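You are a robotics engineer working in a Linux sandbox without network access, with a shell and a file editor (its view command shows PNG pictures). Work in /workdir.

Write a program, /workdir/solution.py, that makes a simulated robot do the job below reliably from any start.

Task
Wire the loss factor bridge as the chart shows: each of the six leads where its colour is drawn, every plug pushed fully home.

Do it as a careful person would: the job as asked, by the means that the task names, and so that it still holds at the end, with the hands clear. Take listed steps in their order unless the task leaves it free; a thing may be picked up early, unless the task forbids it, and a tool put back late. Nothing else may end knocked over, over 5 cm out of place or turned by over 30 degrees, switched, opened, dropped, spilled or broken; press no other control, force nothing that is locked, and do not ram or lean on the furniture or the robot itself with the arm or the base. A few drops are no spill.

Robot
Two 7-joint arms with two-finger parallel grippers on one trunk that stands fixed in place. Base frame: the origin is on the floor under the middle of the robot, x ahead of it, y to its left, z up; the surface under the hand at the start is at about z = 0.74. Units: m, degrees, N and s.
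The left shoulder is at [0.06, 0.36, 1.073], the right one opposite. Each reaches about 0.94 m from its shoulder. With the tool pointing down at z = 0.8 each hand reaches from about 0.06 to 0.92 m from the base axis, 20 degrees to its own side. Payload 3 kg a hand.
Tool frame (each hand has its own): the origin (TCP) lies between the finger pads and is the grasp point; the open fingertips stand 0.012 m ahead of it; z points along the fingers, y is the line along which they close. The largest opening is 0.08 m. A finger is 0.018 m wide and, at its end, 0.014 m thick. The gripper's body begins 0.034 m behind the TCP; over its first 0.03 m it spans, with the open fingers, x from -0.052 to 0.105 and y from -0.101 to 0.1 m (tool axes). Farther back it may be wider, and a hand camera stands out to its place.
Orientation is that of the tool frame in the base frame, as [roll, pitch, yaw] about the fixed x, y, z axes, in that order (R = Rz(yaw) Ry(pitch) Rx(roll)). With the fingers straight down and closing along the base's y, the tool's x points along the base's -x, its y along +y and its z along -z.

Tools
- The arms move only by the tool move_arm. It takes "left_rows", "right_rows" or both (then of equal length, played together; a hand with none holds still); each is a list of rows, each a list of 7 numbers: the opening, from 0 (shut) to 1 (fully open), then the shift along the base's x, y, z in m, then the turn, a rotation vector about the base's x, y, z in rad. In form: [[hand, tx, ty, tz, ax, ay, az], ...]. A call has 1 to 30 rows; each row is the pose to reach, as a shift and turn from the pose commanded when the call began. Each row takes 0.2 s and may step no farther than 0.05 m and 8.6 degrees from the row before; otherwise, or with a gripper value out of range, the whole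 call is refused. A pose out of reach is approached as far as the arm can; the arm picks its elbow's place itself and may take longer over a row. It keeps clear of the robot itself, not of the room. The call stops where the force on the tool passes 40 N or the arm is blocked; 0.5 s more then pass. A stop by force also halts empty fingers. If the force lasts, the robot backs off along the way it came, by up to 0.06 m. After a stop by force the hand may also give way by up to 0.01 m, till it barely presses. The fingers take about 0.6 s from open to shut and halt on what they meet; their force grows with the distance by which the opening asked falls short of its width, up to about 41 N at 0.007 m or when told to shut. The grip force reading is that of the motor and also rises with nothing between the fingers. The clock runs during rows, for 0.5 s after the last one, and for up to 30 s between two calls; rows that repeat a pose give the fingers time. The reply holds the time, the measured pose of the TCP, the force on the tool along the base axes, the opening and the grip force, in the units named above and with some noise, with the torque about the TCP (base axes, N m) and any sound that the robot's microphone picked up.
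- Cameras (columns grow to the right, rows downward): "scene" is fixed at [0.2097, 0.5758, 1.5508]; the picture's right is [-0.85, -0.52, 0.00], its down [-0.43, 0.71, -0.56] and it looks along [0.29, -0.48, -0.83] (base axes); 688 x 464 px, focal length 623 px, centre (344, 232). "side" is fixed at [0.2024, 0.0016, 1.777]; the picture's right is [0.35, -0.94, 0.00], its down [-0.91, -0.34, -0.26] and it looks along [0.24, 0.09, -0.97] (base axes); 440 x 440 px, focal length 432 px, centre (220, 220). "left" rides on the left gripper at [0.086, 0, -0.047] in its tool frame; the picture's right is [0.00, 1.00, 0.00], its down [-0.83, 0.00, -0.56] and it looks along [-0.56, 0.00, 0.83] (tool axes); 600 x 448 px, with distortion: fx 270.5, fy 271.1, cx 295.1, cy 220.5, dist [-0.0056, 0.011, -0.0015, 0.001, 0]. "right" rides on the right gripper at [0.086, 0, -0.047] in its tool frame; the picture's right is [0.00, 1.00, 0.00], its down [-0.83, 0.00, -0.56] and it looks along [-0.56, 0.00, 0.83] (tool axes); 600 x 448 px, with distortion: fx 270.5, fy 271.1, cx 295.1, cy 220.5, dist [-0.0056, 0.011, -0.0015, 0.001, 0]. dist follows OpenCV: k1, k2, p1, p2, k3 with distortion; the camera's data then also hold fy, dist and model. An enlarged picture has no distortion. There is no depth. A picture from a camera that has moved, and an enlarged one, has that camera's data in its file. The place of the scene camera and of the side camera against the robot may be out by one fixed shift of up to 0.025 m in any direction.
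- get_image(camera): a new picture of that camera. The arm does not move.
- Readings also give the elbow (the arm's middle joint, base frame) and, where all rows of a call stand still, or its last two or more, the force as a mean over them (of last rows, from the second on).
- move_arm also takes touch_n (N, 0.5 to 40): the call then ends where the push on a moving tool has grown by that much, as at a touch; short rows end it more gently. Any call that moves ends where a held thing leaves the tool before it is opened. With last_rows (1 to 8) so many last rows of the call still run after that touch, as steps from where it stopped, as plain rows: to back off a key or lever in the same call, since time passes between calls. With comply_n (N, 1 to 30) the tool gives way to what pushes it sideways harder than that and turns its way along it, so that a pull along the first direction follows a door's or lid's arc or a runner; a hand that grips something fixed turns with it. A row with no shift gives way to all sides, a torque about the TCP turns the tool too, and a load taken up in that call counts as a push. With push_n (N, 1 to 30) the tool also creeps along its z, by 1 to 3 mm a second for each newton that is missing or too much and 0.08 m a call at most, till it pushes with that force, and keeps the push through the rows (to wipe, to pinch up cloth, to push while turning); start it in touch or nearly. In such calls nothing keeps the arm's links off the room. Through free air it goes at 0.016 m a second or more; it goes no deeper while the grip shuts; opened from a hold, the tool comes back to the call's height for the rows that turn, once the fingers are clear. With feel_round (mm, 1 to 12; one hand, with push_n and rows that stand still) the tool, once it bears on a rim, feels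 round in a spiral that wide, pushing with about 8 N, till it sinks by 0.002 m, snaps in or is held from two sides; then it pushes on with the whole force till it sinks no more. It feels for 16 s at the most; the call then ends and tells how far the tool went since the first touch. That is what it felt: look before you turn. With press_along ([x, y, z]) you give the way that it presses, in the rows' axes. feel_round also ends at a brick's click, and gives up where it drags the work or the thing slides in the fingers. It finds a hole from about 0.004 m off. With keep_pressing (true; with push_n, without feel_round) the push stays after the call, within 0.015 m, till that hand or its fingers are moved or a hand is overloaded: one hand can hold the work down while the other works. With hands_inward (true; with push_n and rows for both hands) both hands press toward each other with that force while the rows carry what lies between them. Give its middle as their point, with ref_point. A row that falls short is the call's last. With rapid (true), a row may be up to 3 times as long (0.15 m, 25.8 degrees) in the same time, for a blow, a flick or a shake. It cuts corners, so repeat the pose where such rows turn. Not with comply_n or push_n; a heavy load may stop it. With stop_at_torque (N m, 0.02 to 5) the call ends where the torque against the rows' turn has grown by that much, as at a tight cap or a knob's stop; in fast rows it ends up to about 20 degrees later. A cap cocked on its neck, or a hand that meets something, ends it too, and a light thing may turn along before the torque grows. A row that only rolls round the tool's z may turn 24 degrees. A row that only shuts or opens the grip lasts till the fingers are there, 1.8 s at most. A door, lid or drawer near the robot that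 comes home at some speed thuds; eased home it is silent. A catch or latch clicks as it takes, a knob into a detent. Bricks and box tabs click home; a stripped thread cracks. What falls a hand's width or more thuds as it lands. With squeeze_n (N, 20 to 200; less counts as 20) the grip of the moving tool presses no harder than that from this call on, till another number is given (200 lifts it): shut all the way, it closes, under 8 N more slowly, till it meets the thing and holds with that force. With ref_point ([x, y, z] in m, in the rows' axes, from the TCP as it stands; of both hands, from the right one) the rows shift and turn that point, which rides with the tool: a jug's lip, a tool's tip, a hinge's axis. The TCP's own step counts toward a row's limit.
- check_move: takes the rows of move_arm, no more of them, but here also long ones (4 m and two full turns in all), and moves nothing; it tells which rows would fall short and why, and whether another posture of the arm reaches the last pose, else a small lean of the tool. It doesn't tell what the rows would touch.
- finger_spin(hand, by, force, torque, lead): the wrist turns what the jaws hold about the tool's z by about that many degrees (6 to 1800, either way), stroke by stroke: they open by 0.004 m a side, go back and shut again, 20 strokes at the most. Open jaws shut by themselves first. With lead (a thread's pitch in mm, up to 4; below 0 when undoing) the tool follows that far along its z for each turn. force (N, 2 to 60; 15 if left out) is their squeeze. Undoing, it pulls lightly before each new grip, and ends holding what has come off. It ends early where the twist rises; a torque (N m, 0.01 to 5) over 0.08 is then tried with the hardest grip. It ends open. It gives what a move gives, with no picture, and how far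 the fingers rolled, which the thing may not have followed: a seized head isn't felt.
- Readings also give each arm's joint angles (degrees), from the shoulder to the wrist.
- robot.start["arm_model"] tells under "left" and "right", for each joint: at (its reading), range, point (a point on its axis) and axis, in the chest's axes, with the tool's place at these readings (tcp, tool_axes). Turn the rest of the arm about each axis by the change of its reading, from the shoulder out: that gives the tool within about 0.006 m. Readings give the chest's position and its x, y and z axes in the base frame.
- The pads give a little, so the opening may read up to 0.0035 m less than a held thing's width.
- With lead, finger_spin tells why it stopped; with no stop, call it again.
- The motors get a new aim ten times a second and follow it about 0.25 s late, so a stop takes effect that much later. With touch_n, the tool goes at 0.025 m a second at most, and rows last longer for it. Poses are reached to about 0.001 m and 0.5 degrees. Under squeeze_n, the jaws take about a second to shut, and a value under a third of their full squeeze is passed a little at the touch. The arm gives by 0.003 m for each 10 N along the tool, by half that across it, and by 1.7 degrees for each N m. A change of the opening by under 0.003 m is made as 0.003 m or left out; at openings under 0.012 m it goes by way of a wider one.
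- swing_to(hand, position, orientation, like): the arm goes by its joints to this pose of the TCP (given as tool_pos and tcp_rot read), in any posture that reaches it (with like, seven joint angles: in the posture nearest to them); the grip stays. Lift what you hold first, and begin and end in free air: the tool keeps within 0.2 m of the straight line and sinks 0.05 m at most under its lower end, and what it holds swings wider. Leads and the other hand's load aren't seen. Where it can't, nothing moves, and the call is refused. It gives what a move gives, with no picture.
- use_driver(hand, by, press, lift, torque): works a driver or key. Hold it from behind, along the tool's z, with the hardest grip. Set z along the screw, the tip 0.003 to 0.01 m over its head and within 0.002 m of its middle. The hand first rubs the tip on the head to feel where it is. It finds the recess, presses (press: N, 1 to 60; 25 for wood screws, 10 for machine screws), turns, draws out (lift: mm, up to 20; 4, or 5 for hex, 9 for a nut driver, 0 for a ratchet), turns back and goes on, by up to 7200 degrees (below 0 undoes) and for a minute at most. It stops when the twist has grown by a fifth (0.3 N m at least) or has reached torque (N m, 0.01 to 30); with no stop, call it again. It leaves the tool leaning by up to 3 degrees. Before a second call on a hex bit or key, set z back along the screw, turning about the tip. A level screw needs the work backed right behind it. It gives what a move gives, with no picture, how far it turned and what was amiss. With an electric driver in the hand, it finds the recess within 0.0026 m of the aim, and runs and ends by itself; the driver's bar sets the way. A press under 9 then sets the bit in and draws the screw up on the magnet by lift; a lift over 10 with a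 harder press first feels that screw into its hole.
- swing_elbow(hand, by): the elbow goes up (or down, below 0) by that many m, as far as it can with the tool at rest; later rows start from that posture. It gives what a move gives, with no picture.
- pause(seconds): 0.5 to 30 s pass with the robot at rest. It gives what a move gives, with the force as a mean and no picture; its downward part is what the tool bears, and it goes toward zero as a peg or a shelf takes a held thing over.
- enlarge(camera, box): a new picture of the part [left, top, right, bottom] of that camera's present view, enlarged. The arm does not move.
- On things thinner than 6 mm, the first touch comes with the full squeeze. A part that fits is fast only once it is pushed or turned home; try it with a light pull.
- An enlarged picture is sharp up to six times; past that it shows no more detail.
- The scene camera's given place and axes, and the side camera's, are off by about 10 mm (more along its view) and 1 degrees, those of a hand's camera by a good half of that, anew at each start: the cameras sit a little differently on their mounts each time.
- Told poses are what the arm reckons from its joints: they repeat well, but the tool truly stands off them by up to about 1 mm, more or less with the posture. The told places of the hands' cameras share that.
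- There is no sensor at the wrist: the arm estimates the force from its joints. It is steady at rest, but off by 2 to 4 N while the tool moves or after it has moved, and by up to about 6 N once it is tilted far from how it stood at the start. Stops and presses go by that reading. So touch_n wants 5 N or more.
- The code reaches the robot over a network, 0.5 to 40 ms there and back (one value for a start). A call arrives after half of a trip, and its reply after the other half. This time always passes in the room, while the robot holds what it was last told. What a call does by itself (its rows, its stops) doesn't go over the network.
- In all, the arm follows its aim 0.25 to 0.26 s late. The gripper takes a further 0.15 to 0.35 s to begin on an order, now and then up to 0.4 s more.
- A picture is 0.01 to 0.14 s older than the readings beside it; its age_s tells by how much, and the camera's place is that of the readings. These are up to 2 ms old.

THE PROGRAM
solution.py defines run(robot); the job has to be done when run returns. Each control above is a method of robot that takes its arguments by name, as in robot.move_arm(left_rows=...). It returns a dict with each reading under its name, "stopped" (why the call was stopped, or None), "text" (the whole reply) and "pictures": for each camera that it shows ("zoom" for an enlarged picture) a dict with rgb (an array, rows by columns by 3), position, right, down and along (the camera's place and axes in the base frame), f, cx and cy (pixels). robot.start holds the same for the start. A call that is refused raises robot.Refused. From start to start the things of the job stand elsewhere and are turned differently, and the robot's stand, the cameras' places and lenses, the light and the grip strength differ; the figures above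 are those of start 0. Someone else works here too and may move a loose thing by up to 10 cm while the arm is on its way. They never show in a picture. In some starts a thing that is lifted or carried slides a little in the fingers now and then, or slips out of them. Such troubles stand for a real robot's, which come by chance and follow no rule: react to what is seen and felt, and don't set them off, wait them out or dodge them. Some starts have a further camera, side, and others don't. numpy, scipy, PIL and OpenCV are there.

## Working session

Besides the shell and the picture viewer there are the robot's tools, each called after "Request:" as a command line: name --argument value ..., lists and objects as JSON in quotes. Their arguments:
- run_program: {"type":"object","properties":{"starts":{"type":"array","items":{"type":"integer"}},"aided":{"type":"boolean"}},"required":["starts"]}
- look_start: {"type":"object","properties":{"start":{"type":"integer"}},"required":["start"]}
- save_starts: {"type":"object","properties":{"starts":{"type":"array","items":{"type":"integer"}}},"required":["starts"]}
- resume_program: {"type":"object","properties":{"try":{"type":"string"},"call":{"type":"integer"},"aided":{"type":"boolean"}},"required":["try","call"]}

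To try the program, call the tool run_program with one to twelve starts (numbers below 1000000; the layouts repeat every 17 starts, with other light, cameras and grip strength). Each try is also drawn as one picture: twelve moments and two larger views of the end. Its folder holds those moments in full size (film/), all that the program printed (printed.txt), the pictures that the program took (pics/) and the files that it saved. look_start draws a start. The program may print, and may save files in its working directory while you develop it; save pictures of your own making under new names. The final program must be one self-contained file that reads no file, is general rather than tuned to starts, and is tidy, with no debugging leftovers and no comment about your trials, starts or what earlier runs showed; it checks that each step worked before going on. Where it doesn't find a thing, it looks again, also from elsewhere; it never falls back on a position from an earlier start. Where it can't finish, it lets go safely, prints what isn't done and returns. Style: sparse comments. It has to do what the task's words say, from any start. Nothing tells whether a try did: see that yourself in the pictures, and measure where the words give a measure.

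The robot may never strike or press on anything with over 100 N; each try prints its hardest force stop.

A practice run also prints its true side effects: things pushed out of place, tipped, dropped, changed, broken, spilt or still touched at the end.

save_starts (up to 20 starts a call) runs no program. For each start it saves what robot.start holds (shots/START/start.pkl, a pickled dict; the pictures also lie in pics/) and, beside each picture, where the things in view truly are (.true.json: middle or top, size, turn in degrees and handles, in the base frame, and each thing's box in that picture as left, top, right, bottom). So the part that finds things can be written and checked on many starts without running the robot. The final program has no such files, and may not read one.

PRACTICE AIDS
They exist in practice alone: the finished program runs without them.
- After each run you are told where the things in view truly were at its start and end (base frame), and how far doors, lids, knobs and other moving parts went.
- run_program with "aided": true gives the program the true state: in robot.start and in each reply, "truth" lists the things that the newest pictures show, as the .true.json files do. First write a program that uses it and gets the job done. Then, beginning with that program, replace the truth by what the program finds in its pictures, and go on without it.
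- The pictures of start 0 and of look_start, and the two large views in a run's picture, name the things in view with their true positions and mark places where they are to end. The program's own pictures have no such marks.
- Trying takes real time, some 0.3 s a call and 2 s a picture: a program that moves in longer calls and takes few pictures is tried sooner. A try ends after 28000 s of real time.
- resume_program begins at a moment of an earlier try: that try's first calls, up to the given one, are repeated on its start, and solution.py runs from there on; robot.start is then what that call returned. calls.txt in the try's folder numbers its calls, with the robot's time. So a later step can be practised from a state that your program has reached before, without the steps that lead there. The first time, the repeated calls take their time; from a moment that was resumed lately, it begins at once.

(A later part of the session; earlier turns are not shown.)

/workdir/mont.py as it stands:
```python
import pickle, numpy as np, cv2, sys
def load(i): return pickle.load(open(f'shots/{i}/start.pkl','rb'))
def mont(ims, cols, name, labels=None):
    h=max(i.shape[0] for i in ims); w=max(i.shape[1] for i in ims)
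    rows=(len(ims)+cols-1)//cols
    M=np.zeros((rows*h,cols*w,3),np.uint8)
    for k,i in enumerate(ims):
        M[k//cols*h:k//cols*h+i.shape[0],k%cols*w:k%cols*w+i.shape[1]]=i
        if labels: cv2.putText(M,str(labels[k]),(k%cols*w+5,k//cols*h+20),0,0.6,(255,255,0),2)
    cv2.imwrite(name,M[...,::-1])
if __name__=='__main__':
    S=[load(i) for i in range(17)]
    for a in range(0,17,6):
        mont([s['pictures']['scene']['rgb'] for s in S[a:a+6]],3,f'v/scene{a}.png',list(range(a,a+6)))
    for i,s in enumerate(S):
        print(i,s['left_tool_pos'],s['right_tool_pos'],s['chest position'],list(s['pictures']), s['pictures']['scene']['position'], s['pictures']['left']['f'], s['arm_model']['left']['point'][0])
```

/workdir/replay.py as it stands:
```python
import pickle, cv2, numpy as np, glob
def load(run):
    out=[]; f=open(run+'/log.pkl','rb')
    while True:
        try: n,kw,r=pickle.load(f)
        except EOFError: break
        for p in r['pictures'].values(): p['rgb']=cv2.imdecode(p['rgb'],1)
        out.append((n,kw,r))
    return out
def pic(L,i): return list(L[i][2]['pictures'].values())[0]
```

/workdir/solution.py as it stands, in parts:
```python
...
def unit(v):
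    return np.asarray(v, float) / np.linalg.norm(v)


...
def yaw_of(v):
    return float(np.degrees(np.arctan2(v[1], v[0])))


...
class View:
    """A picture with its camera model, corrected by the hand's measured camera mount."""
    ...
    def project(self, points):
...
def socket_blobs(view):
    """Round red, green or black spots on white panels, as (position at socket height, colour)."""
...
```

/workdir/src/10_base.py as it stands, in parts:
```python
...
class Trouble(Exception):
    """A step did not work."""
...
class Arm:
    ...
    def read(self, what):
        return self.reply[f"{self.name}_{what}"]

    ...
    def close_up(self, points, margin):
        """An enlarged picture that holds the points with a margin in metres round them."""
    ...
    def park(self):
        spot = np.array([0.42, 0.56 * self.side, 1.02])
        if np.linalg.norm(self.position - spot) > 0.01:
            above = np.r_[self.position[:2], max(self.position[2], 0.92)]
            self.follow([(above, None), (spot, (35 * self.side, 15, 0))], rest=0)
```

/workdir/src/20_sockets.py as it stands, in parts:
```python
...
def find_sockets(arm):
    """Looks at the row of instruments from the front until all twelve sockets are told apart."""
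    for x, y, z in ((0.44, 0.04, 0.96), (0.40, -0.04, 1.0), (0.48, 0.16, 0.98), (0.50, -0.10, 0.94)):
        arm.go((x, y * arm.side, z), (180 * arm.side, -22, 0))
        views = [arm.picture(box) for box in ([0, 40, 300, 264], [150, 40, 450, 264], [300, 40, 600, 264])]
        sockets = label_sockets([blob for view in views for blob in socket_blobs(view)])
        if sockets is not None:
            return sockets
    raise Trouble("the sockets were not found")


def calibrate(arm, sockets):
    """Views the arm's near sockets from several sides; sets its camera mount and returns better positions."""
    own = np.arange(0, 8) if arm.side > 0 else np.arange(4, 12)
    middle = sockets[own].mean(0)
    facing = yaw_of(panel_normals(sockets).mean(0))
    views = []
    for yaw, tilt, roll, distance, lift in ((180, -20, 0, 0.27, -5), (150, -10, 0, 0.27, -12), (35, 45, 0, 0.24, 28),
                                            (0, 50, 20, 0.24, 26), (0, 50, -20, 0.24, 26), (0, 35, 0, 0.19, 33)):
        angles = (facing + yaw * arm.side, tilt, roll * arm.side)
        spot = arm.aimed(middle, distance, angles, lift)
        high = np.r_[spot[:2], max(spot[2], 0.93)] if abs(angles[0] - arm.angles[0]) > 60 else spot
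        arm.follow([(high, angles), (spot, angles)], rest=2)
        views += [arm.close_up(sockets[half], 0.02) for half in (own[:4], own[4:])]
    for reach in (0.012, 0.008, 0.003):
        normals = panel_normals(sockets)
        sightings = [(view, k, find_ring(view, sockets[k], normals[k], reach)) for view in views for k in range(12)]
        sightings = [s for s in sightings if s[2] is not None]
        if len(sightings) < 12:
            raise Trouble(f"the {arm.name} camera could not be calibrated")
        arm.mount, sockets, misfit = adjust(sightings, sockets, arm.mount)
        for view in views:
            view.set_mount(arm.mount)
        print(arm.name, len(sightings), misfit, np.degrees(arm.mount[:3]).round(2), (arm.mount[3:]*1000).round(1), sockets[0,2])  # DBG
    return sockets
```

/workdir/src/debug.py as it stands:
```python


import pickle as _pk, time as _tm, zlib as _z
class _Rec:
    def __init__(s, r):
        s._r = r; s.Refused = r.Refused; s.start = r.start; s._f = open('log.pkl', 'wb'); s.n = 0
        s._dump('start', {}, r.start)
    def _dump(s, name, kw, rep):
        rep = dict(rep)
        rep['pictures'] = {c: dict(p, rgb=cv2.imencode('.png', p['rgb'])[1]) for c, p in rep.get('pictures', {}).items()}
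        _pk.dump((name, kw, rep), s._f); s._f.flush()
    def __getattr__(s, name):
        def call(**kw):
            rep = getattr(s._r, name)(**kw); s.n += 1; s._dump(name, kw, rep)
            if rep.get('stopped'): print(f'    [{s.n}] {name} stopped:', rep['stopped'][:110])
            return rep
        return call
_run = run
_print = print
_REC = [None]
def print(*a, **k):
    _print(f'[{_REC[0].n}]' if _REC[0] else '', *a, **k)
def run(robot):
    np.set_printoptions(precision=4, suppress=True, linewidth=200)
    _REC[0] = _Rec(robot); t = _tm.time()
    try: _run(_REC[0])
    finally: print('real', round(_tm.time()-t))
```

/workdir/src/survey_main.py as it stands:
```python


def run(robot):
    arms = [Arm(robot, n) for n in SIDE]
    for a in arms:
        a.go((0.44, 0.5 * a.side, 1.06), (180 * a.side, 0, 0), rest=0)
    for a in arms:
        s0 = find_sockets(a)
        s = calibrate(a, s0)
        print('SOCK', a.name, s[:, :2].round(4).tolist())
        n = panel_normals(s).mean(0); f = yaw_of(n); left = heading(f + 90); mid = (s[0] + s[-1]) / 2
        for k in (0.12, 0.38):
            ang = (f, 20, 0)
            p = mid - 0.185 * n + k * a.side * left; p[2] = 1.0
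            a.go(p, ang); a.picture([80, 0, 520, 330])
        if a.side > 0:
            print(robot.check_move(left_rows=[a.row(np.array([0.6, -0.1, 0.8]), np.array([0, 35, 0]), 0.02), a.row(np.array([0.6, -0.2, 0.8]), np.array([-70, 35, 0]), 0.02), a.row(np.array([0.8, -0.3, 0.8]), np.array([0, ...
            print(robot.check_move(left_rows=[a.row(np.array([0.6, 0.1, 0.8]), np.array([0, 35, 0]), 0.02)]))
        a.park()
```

View /workdir/v/a.png

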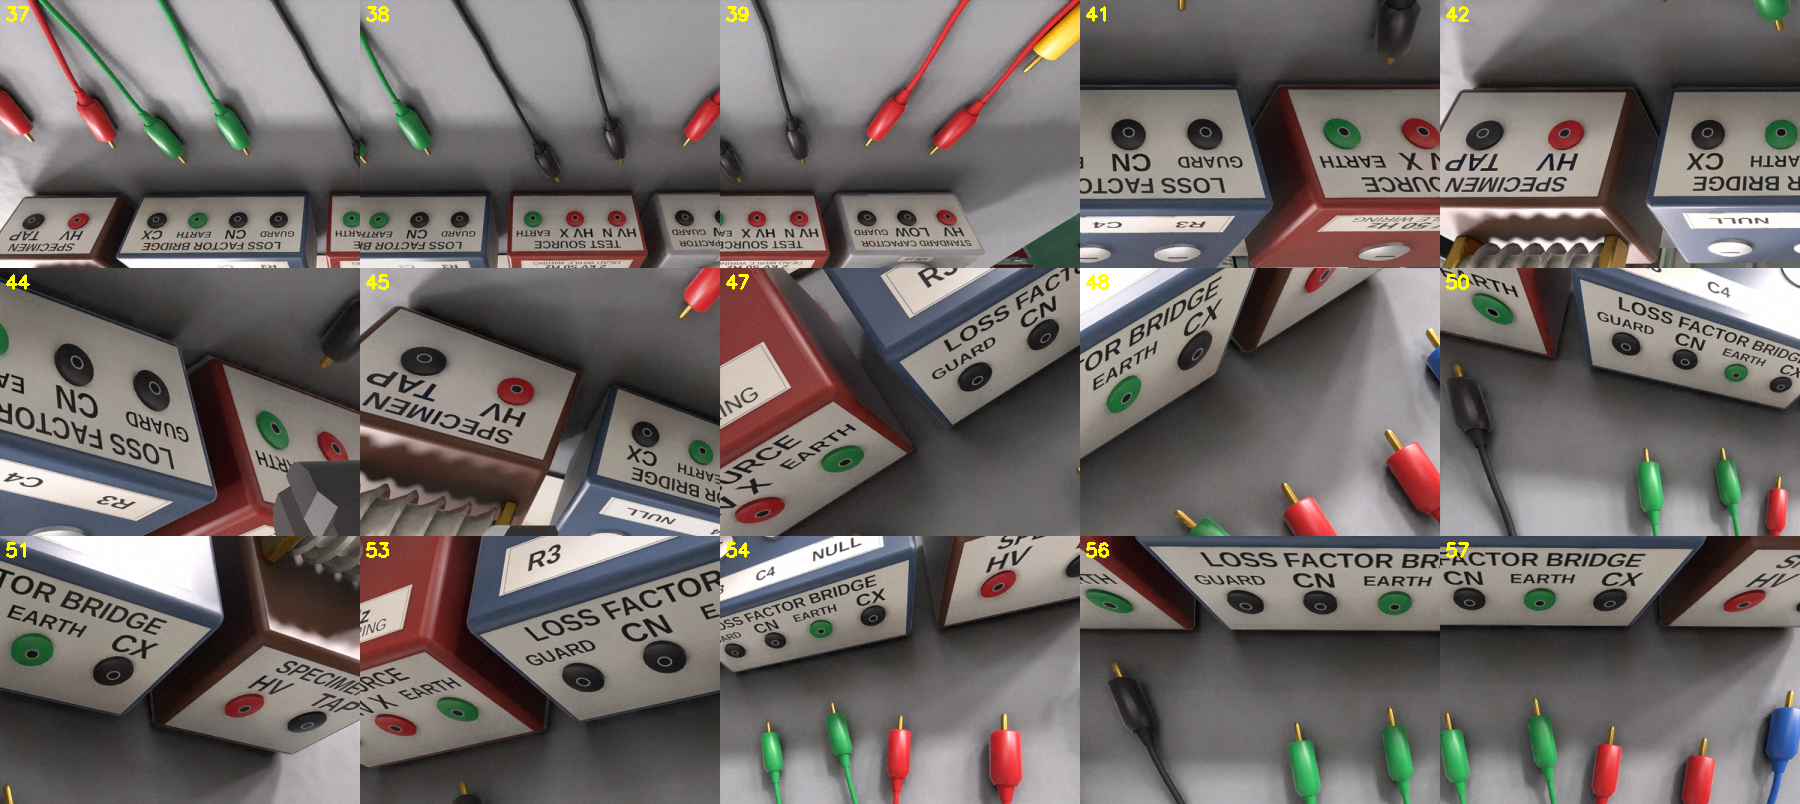

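```bash
cd /workdir; python3 - <<'E'
s=open('src/20_sockets.py').read()
s=s.replace('''            return sockets
    raise Trouble("the sockets were not found")''','''            return sockets, views
    raise Trouble("the sockets were not found")''')
s=s.replace("def calibrate(arm, sockets):","def calibrate(arm, sockets, views):")
s=s.replace("    views = []\n    for yaw, tilt","    for yaw, tilt")
s=s.replace("views += [arm.close_up(sockets[half], 0.02) for half in (own[:4], own[4:])]","views = views + [arm.close_up(sockets[half], 0.03) for half in (own[:4], own[4:])]")
s=s.replace("(0.012, 0.008, 0.003)","(0.018, 0.010, 0.003)")
s=s.replace("for view in views for k in range(12)]","for view in views for k in range(12)]")
open('src/20_sockets.py','w').write(s)
s=open('src/survey_main.py').read()
s=s.replace('''    for a in arms:
        s0 = find_sockets(a)
        s = calibrate(a, s0)
''','''    s, views = find_sockets(arms[0])
    for a in arms:
        s = calibrate(a, s, views); views = []
''')
i=s.index("        if a.side > 0:"); j=s.index("        a.park()")
s=s[:i]+s[j:]
s=s.replace("        print('SOCK', a.name, s[:, :2].round(4).tolist())\n","        _pk.dump((s, a.mount), open(a.name+'.pkl','wb'))\n")
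open('src/survey_main.py','w').write(s)
E
sed -i 's/^        print(arm.name, len(sightings)/    print(arm.name, len(sightings)/' src/20_sockets.py
cat src/10_base.py src/20_sockets.py src/survey_main.py src/debug.py > solution.py; python3 -c "import solution"
```

```text
(no output)
```

Request:
run_program --starts '[1,2,3,6,8,10,13,14]' --aided true

```text
start 1: the program ran to its end; ended at 57 s after 52 calls; force stops 0; side effects: none; picture: runs/008_start1/film.png
truly, at the start (base frame, m): yellow test lead middle [0.529, 0.282, 0.743]; yellow test plug middle [0.672, 0.275, 0.748], turned -106.0 degrees; yellow test plug middle [0.653, 0.212, 0.748], turned -106.0 degrees; red test lead middle [0.497, 0.034, 0.743]; red test plug middle [0.617, 0.116, 0.748], turned -67.0 degrees; red test plug middle [0.638, 0.054, 0.748], turned -70.0 degrees; black test lead middle [0.448, -0.048, 0.744]; black test plug middle [0.591, -0.018, 0.748], turned -82.0 degrees; black test plug middle [0.584, -0.072, 0.748], turned -90.0 degrees; green test lead middle [0.52, -0.069, 0.743]; green test plug middle [0.661, -0.044, 0.748], turned -93.0 degrees; green test plug middle [0.658, -0.11, 0.748], turned -93.0 degrees; red test lead middle [0.532, -0.249, 0.743]; red test plug middle [0.67, -0.209, 0.748], turned -87.0 degrees; red test plug middle [0.673, -0.275, 0.748], turned -87.0 degrees; blue test lead middle [0.506, -0.439, 0.743]
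truly, at the end (base frame, m): yellow test lead middle [0.529, 0.282, 0.743]; yellow test plug middle [0.672, 0.275, 0.748], turned -106.0 degrees; yellow test plug middle [0.653, 0.212, 0.748], turned -106.0 degrees; red test lead middle [0.497, 0.034, 0.743]; red test plug middle [0.617, 0.116, 0.748], turned -67.0 degrees; red test plug middle [0.638, 0.054, 0.748], turned -70.0 degrees; black test lead middle [0.448, -0.048, 0.744]; black test plug middle [0.591, -0.018, 0.748], turned -82.0 degrees; black test plug middle [0.584, -0.072, 0.748], turned -90.0 degrees; green test lead middle [0.52, -0.069, 0.743]; green test plug middle [0.661, -0.044, 0.748], turned -93.0 degrees; green test plug middle [0.658, -0.11, 0.748], turned -93.0 degrees; red test lead middle [0.532, -0.249, 0.743]; red test plug middle [0.67, -0.209, 0.748], turned -87.0 degrees; red test plug middle [0.673, -0.275, 0.748], turned -87.0 degrees; blue test lead middle [0.506, -0.439, 0.743]
[24] left 67 6.446648950476625e-05 [ 0.16  0.07 -0.22] [-4.8  3.7 -7.1] 0.7800436833969424
[47] right 49 9.219927941693984e-05 [-0.16 -0.29  0.38] [-4.6 -3.1  3.5] 0.7799675693253807
[52] real 64

start 2: the program crashed; ended at 14 s after 18 calls; force stops 0; side effects: none; picture: runs/008_start2/film.png
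truly, at the start (base frame, m): yellow test lead middle [0.324, 0.406, 0.743]; yellow test plug middle [0.467, 0.402, 0.748], turned -105.0 degrees; yellow test plug middle [0.45, 0.339, 0.748], turned -104.0 degrees; red test lead middle [0.447, 0.29, 0.743]; red test plug middle [0.584, 0.333, 0.748], turned -86.0 degrees; red test plug middle [0.589, 0.267, 0.748], turned -86.0 degrees; black test lead middle [0.402, 0.107, 0.743]; black test plug middle [0.522, 0.191, 0.748], turned -71.0 degrees; black test plug middle [0.54, 0.125, 0.748], turned -65.0 degrees; green test lead middle [0.432, 0.077, 0.744]; green test plug middle [0.576, 0.082, 0.748], turned -101.0 degrees; green test plug middle [0.562, 0.016, 0.748], turned -104.0 degrees; red test lead middle [0.365, -0.162, 0.743]; red test plug middle [0.489, -0.091, 0.748], turned -73.0 degrees; red test plug middle [0.508, -0.154, 0.748], turned -73.0 degrees; blue test lead middle [0.332, -0.261, 0.743]
truly, at the end (base frame, m): yellow test lead middle [0.324, 0.406, 0.743]; yellow test plug middle [0.467, 0.402, 0.748], turned -105.0 degrees; yellow test plug middle [0.45, 0.339, 0.748], turned -104.0 degrees; red test lead middle [0.447, 0.29, 0.743]; red test plug middle [0.584, 0.333, 0.748], turned -86.0 degrees; red test plug middle [0.589, 0.267, 0.748], turned -86.0 degrees; black test lead middle [0.402, 0.107, 0.743]; black test plug middle [0.522, 0.191, 0.748], turned -71.0 degrees; black test plug middle [0.54, 0.125, 0.748], turned -65.0 degrees; green test lead middle [0.432, 0.077, 0.744]; green test plug middle [0.576, 0.082, 0.748], turned -101.0 degrees; green test plug middle [0.562, 0.016, 0.748], turned -104.0 degrees; red test lead middle [0.365, -0.162, 0.743]; red test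 plug middle [0.489, -0.091, 0.748], turned -73.0 degrees; red test plug middle [0.508, -0.154, 0.748], turned -73.0 degrees; blue test lead middle [0.332, -0.261, 0.743]
[18] real 19
Traceback (most recent call last):
  File "solution.py", line 391, in run
    try: _run(_REC[0])
         ~~~~^^^^^^^^^
  File "solution.py", line 356, in run
    s, views = find_sockets(arms[0])
               ~~~~~~~~~~~~^^^^^^^^^
  File "solution.py", line 324, in find_sockets
    raise Trouble("the sockets were not found")
<run_path>.Trouble: the sockets were not found

start 3: the program ran to its end; ended at 60 s after 52 calls; force stops 0; side effects: none; picture: runs/008_start3/film.png
truly, at the start (base frame, m): yellow test lead middle [0.435, 0.385, 0.743]; yellow test plug middle [0.575, 0.415, 0.748], turned -91.0 degrees; yellow test plug middle [0.573, 0.349, 0.748], turned -91.0 degrees; red test lead middle [0.358, 0.298, 0.743]; red test plug middle [0.497, 0.262, 0.748], turned -118.0 degrees; red test plug middle [0.466, 0.204, 0.748], turned -118.0 degrees; black test lead middle [0.429, 0.118, 0.744]; black test plug middle [0.569, 0.155, 0.748], turned -87.0 degrees; black test plug middle [0.569, 0.093, 0.748], turned -89.0 degrees; green test lead middle [0.402, 0.049, 0.744]; green test plug middle [0.541, 0.033, 0.748], turned -107.0 degrees; green test plug middle [0.527, -0.025, 0.748], turned -107.0 degrees; red test lead middle [0.439, -0.092, 0.743]; red test plug middle [0.581, -0.111, 0.748], turned -111.0 degrees; red test plug middle [0.558, -0.173, 0.748], turned -111.0 degrees; blue test lead middle [0.35, -0.281, 0.743]
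truly, at the end (base frame, m): yellow test lead middle [0.435, 0.385, 0.743]; yellow test plug middle [0.575, 0.415, 0.748], turned -91.0 degrees; yellow test plug middle [0.573, 0.349, 0.748], turned -91.0 degrees; red test lead middle [0.358, 0.298, 0.743]; red test plug middle [0.497, 0.262, 0.748], turned -118.0 degrees; red test plug middle [0.466, 0.204, 0.748], turned -118.0 degrees; black test lead middle [0.429, 0.118, 0.744]; black test plug middle [0.569, 0.155, 0.748], turned -87.0 degrees; black test plug middle [0.569, 0.093, 0.748], turned -89.0 degrees; green test lead middle [0.402, 0.049, 0.744]; green test plug middle [0.541, 0.033, 0.748], turned -107.0 degrees; green test plug middle [0.527, -0.025, 0.748], turned -107.0 degrees; red test lead middle [0.439, -0.092, 0.743]; red test plug middle [0.581, -0.111, 0.748], turned -111.0 degrees; red test plug middle [0.558, -0.173, 0.748], turned -111.0 degrees; blue test lead middle [0.35, -0.281, 0.743]
[24] left 67 0.00011224244035490746 [ 0.35 -0.39 -0.41] [-1.3  0.4 -5. ] 0.779905458757746
[47] right 48 3.353416037244025e-05 [-0.12  0.19 -0.41] [-3.8  4.4 -5.2] 0.7799348044982305
[52] real 60

start 6: the program ran to its end; ended at 60 s after 56 calls; force stops 0; side effects: none; picture: runs/008_start6/film.png
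truly, at the start (base frame, m): yellow test lead middle [0.328, 0.258, 0.743]; yellow test plug middle [0.471, 0.256, 0.748], turned -104.0 degrees; yellow test plug middle [0.455, 0.193, 0.748], turned -103.0 degrees; red test lead middle [0.396, 0.159, 0.743]; red test plug middle [0.539, 0.168, 0.748], turned -99.0 degrees; red test plug middle [0.528, 0.103, 0.748], turned -100.0 degrees; black test lead middle [0.438, -0.052, 0.743]; black test plug middle [0.552, 0.034, 0.748], turned -66.0 degrees; black test plug middle [0.579, -0.026, 0.748], turned -66.0 degrees; green test lead middle [0.406, -0.202, 0.744]; green test plug middle [0.537, -0.143, 0.748], turned -79.0 degrees; green test plug middle [0.548, -0.206, 0.748], turned -80.0 degrees; red test lead middle [0.385, -0.263, 0.744]; red test plug middle [0.527, -0.252, 0.748], turned -98.0 degrees; red test plug middle [0.519, -0.318, 0.748], turned -99.0 degrees; blue test lead middle [0.411, -0.389, 0.743]
truly, at the end (base frame, m): yellow test lead middle [0.328, 0.258, 0.743]; yellow test plug middle [0.471, 0.256, 0.748], turned -104.0 degrees; yellow test plug middle [0.455, 0.193, 0.748], turned -103.0 degrees; red test lead middle [0.396, 0.159, 0.743]; red test plug middle [0.539, 0.168, 0.748], turned -99.0 degrees; red test plug middle [0.528, 0.103, 0.748], turned -100.0 degrees; black test lead middle [0.438, -0.052, 0.743]; black test plug middle [0.552, 0.034, 0.748], turned -66.0 degrees; black test plug middle [0.579, -0.026, 0.748], turned -66.0 degrees; green test lead middle [0.406, -0.202, 0.744]; green test plug middle [0.537, -0.143, 0.748], turned -79.0 degrees; green test plug middle [0.548, -0.206, 0.748], turned -80.0 degrees; red test lead middle [0.385, -0.263, 0.744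]; red test plug middle [0.527, -0.252, 0.748], turned -98.0 degrees; red test plug middle [0.519, -0.318, 0.748], turned -99.0 degrees; blue test lead middle [0.411, -0.389, 0.743]
[28] left 72 9.786105188110726e-05 [ 0.57 -0.05 -0.09] [ 0.7 -0.6  2.6] 0.7805672414170439
[51] right 48 8.286872357664927e-05 [0.26 0.46 0.21] [-2.5 -1.9  5.6] 0.7803872244954193
[56] real 61

start 8: the program ran to its end; ended at 59 s after 52 calls; force stops 0; side effects: none; picture: runs/008_start8/film.png
truly, at the start (base frame, m): yellow test lead middle [0.467, 0.498, 0.743]; yellow test plug middle [0.608, 0.476, 0.748], turned -112.0 degrees; yellow test plug middle [0.583, 0.415, 0.748], turned -112.0 degrees; red test lead middle [0.487, 0.354, 0.743]; red test plug middle [0.63, 0.349, 0.748], turned -105.0 degrees; red test plug middle [0.613, 0.286, 0.748], turned -105.0 degrees; black test lead middle [0.467, 0.205, 0.743]; black test plug middle [0.609, 0.225, 0.748], turned -95.0 degrees; black test plug middle [0.603, 0.159, 0.748], turned -95.0 degrees; green test lead middle [0.483, 0.092, 0.743]; green test plug middle [0.626, 0.094, 0.748], turned -102.0 degrees; green test plug middle [0.613, 0.03, 0.748], turned -102.0 degrees; red test lead middle [0.527, -0.074, 0.743]; red test plug middle [0.669, -0.058, 0.748], turned -97.0 degrees; red test plug middle [0.662, -0.124, 0.748], turned -97.0 degrees; blue test lead middle [0.592, -0.281, 0.743]
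truly, at the end (base frame, m): yellow test lead middle [0.467, 0.498, 0.743]; yellow test plug middle [0.608, 0.476, 0.748], turned -112.0 degrees; yellow test plug middle [0.583, 0.415, 0.748], turned -112.0 degrees; red test lead middle [0.487, 0.354, 0.743]; red test plug middle [0.63, 0.349, 0.748], turned -105.0 degrees; red test plug middle [0.613, 0.286, 0.748], turned -105.0 degrees; black test lead middle [0.467, 0.205, 0.743]; black test plug middle [0.609, 0.225, 0.748], turned -95.0 degrees; black test plug middle [0.603, 0.159, 0.748], turned -95.0 degrees; green test lead middle [0.483, 0.092, 0.743]; green test plug middle [0.626, 0.094, 0.748], turned -102.0 degrees; green test plug middle [0.613, 0.03, 0.748], turned -102.0 degrees; red test lead middle [0.527, -0.074, 0.743]; red test plug middle [0.669, -0.058, 0.748], turned -97.0 degrees; red test plug middle [0.662, -0.124, 0.748], turned -97.0 degrees; blue test lead middle [0.592, -0.281, 0.743]
[24] left 70 0.00010251732205327635 [-0.08 -0.48 -0.01] [-2.1  2.6  1.4] 0.7801476018346367
[47] right 48 0.00011025806397551351 [-0.09  0.38  0.06] [ 2.2  1.5 -2. ] 0.7812126935933821
[52] real 59

start 10: the program ran to its end; ended at 56 s after 52 calls; force stops 0; side effects: none; picture: runs/008_start10/film.png
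truly, at the start (base frame, m): yellow test lead middle [0.38, 0.196, 0.743]; yellow test plug middle [0.504, 0.268, 0.748], turned -73.0 degrees; yellow test plug middle [0.522, 0.204, 0.748], turned -72.0 degrees; red test lead middle [0.486, 0.215, 0.744]; red test plug middle [0.628, 0.215, 0.748], turned -104.0 degrees; red test plug middle [0.614, 0.15, 0.748], turned -104.0 degrees; black test lead middle [0.351, -0.026, 0.743]; black test plug middle [0.468, 0.032, 0.75], turned 126.0 degrees; black test plug middle [0.492, -0.021, 0.748], turned 86.0 degrees; green test lead middle [0.504, 0.064, 0.743]; green test plug middle [0.638, 0.015, 0.748], turned -123.0 degrees; green test plug middle [0.602, -0.04, 0.748], turned -123.0 degrees; red test lead middle [0.425, -0.149, 0.743]; red test plug middle [0.568, -0.158, 0.748], turned -106.0 degrees; red test plug middle [0.549, -0.221, 0.748], turned -106.0 degrees; blue test lead middle [0.52, -0.39, 0.743]
truly, at the end (base frame, m): yellow test lead middle [0.38, 0.196, 0.743]; yellow test plug middle [0.504, 0.268, 0.748], turned -73.0 degrees; yellow test plug middle [0.522, 0.204, 0.748], turned -72.0 degrees; red test lead middle [0.486, 0.215, 0.744]; red test plug middle [0.628, 0.215, 0.748], turned -104.0 degrees; red test plug middle [0.614, 0.15, 0.748], turned -104.0 degrees; black test lead middle [0.351, -0.026, 0.743]; black test plug middle [0.468, 0.032, 0.75], turned 126.0 degrees; black test plug middle [0.492, -0.021, 0.748], turned 86.0 degrees; green test lead middle [0.504, 0.064, 0.743]; green test plug middle [0.638, 0.015, 0.748], turned -123.0 degrees; green test plug middle [0.602, -0.04, 0.748], turned -123.0 degrees; red test lead middle [0.425, -0.149, 0.743]; red test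 plug middle [0.568, -0.158, 0.748], turned -106.0 degrees; red test plug middle [0.549, -0.221, 0.748], turned -106.0 degrees; blue test lead middle [0.52, -0.39, 0.743]
[24] left 68 5.957724799277977e-05 [ 0.3  -0.26 -0.12] [-0.5  1.6 12.6] 0.7800537695051459
[47] right 49 6.583353646122426e-05 [ 0.2  -0.37  0.45] [-3.6  2.8 -4.7] 0.7800504924097951
[52] real 60

start 13: the program crashed; ended at 53 s after 47 calls; force stops 0; side effects: none; picture: runs/008_start13/film.png
truly, at the start (base frame, m): yellow test lead middle [0.316, 0.458, 0.743]; yellow test plug middle [0.457, 0.453, 0.748], turned -107.0 degrees; yellow test plug middle [0.445, 0.392, 0.748], turned -106.0 degrees; red test lead middle [0.427, 0.398, 0.743]; red test plug middle [0.564, 0.352, 0.748], turned -121.0 degrees; red test plug middle [0.528, 0.297, 0.748], turned -120.0 degrees; black test lead middle [0.427, 0.229, 0.743]; black test plug middle [0.57, 0.237, 0.748], turned -100.0 degrees; black test plug middle [0.558, 0.172, 0.748], turned -100.0 degrees; green test lead middle [0.386, 0.0, 0.743]; green test plug middle [0.512, 0.067, 0.748], turned -75.0 degrees; green test plug middle [0.529, 0.004, 0.748], turned -75.0 degrees; red test lead middle [0.439, -0.105, 0.744]; red test plug middle [0.57, -0.046, 0.748], turned -79.0 degrees; red test plug middle [0.582, -0.111, 0.748], turned -79.0 degrees; blue test lead middle [0.342, -0.145, 0.743]
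truly, at the end (base frame, m): yellow test lead middle [0.316, 0.458, 0.743]; yellow test plug middle [0.457, 0.453, 0.748], turned -107.0 degrees; yellow test plug middle [0.445, 0.392, 0.748], turned -106.0 degrees; red test lead middle [0.427, 0.398, 0.743]; red test plug middle [0.564, 0.352, 0.748], turned -121.0 degrees; red test plug middle [0.528, 0.297, 0.748], turned -120.0 degrees; black test lead middle [0.427, 0.229, 0.743]; black test plug middle [0.57, 0.237, 0.748], turned -100.0 degrees; black test plug middle [0.558, 0.172, 0.748], turned -100.0 degrees; green test lead middle [0.386, 0.0, 0.743]; green test plug middle [0.512, 0.067, 0.748], turned -75.0 degrees; green test plug middle [0.529, 0.004, 0.748], turned -75.0 degrees; red test lead middle [0.439, -0.105, 0.744]; red test plug middle [0.57, -0.046, 0.748], turned -79.0 degrees; red test plug middle [0.582, -0.111, 0.748], turned -79.0 degrees; blue test lead middle [0.342, -0.145, 0.743]
[24] left 21 9.800179591264905e-05 [-8.28  3.7  -4.56] [-18.  -18.4  61.2] 0.7801656784741972
[47] real 55
Traceback (most recent call last):
  File "solution.py", line 391, in run
    try: _run(_REC[0])
         ~~~~^^^^^^^^^
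  File "solution.py", line 358, in run
    s = calibrate(a, s, views); views = []
  File "solution.py", line 344, in calibrate
    raise Trouble(f"the {arm.name} camera could not be calibrated")
<run_path>.Trouble: the right camera could not be calibrated

start 14: the program ran to its end; ended at 56 s after 52 calls; force stops 0; side effects: none; picture: runs/008_start14/film.png
truly, at the start (base frame, m): yellow test lead middle [0.4, 0.41, 0.743]; yellow test plug middle [0.535, 0.362, 0.748], turned -123.0 degrees; yellow test plug middle [0.499, 0.307, 0.748], turned -123.0 degrees; red test lead middle [0.419, 0.267, 0.743]; red test plug middle [0.558, 0.23, 0.748], turned -118.0 degrees; red test plug middle [0.527, 0.172, 0.748], turned -118.0 degrees; black test lead middle [0.49, 0.012, 0.743]; black test plug middle [0.613, 0.085, 0.748], turned -73.0 degrees; black test plug middle [0.633, 0.022, 0.748], turned -73.0 degrees; green test lead middle [0.48, -0.076, 0.743]; green test plug middle [0.614, -0.026, 0.748], turned -83.0 degrees; green test plug middle [0.622, -0.091, 0.748], turned -83.0 degrees; red test lead middle [0.465, -0.219, 0.743]; red test plug middle [0.606, -0.174, 0.748], turned -83.0 degrees; red test plug middle [0.601, -0.24, 0.748], turned -84.0 degrees; blue test lead middle [0.37, -0.31, 0.743]
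truly, at the end (base frame, m): yellow test lead middle [0.4, 0.41, 0.743]; yellow test plug middle [0.535, 0.362, 0.748], turned -123.0 degrees; yellow test plug middle [0.499, 0.307, 0.748], turned -123.0 degrees; red test lead middle [0.419, 0.267, 0.743]; red test plug middle [0.558, 0.23, 0.748], turned -118.0 degrees; red test plug middle [0.527, 0.172, 0.748], turned -118.0 degrees; black test lead middle [0.49, 0.012, 0.743]; black test plug middle [0.613, 0.085, 0.748], turned -73.0 degrees; black test plug middle [0.633, 0.022, 0.748], turned -73.0 degrees; green test lead middle [0.48, -0.076, 0.743]; green test plug middle [0.614, -0.026, 0.748], turned -83.0 degrees; green test plug middle [0.622, -0.091, 0.748], turned -83.0 degrees; red test lead middle [0.465, -0.219, 0.743]; red test plug middle [0.606, -0.174, 0.748], turned -83.0 degrees; red test plug middle [0.601, -0.24, 0.748], turned -84.0 degrees; blue test lead middle [0.37, -0.31, 0.743]
[24] left 65 2.1002745026359263e-05 [0.45 0.1  0.29] [-2.6  4.5  8.9] 0.7799194973629296
[47] right 48 5.2199707867730773e-05 [-0.38  0.19  0.41] [ 6.1  6.8 -3.5] 0.7803231207656061
[52] real 64
```

```bash
cd /workdir
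cat > t2.py <<'E'
from replay import *
from mont import mont
import solution as S, pickle
np.set_printoptions(precision=4,suppress=True,linewidth=200)
for k in (1,3,6,8,10,14):
    s,m=pickle.load(open(f'runs/008_start{k}/right.pkl','rb'))
    d=S.unit(s[-1]-s[0]); n=np.cross(d,[0,0,-1.])
    print(k,s[0],round(S.yaw_of(n),1),((s-s[0])@d*1000).round(1),((s-s[0])@n*1000).round(1))
ims=[]
for k in (2,13):
    L=load(f'runs/008_start{k}')
    for i in (4,5,6):
        v=S.View(pic(L,i),np.zeros(6)); im=v.rgb.copy()
        for p,c in S.socket_blobs(v):
            print(k,i,p[:2].round(3),c,end=' | '); cv2.circle(im,tuple(v.project(p).astype(int).tolist()),4,(255,255,0),-1)
        print(); ims.append(im)
mont(ims,3,'v/a.png')
E
python3 t2.py
```

```text
1 [0.7269 0.2028 0.78  ] 0.0 [  0.   42.1  84.  156.4 200.1 244.1 320.  362.  403.9 446.  527.1 573.2] [ 0.   0.1  0.1 -0.3 -0.2 -0.2 -0.2 -0.1 -0.  -0.1  0.   0. ]
3 [0.6265 0.3521 0.7799] 0.0 [  0.   41.9  83.9 155.4 199.3 243.2 318.9 360.8 402.8 444.7 525.7 571.7] [ 0.   0.2  0.2 -0.6 -0.6 -0.5 -0.5 -0.3 -0.3 -0.3 -0.  -0. ]
6 [0.6267 0.202  0.7804] 0.0 [  0.   42.   84.  154.2 198.4 242.6 318.7 360.9 403.1 445.2 526.5 572.6] [ 0.   0.1  0.1  0.   0.1  0.2  0.1  0.2  0.2  0.1  0.2 -0. ]
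8 [0.7265 0.4013 0.7812] -0.1 [  0.   41.9  83.9 154.8 198.8 243.3 319.7 362.  404.3 446.6 528.  574.1] [ 0.   0.2  0.3  0.5  2.4  2.1  1.6  1.5  1.2  0.9  0.6 -0. ]
10 [0.6762 0.3018 0.7801] 0.0 [  0.   41.9  83.8 155.8 199.2 243.2 319.  361.  403.  445.  526.  572. ] [ 0.   0.1  0.  -1.  -0.4 -0.4 -0.4 -0.3 -0.1 -0.1  0.   0. ]
14 [0.6762 0.3016 0.7803] 0.0 [  0.   41.9  83.9 154.8 199.2 243.2 319.1 361.  403.  445.  525.8 571.8] [0.  0.2 0.1 0.1 0.2 0.2 0.1 0.2 0.2 0.1 0.1 0. ]
2 4 [ 0.62  -0.203] black | 2 4 [ 0.62  -0.159] red | 2 4 [ 0.619 -0.082] black | 2 4 [ 0.618 -0.002] black | 2 4 [ 0.618 -0.042] green | 2 4 [0.617 0.038] black | 
2 5 [ 0.619 -0.082] black | 2 5 [ 0.618 -0.002] black | 2 5 [ 0.618 -0.042] green | 2 5 [0.617 0.038] black | 2 5 [0.616 0.109] green | 2 5 [0.616 0.151] red | 2 5 [0.615 0.193] red | 2 5 [ 0.472 -0.06 ] red | 
2 6 [0.616 0.151] red | 2 6 [0.617 0.109] green | 2 6 [0.615 0.193] red | 2 6 [0.614 0.259] black | 2 6 [0.612 0.297] black | 
13 4 [ 0.65  -0.129] red | 13 4 [ 0.651 -0.178] black | 13 4 [0.649 0.003] green | 13 4 [ 0.649 -0.041] black | 
13 5 [ 0.65  -0.128] red | 13 5 [0.649 0.003] green | 13 5 [ 0.649 -0.042] black | 13 5 [0.648 0.048] black | 13 5 [0.647 0.093] black | 13 5 [0.646 0.174] green | 13 5 [0.646 0.221] red | 13 5 [ 0.551 -0.089] red | 13 5 [0.53  0.163] black | 
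13 6 [0.648 0.093] black | 13 6 [0.646 0.174] green | 13 6 [0.646 0.221] red | 13 6 [0.645 0.267] red | 13 6 [0.642 0.385] black | 13 6 [0.643 0.341] black | 13 6 [0.641 0.426] red | 
```

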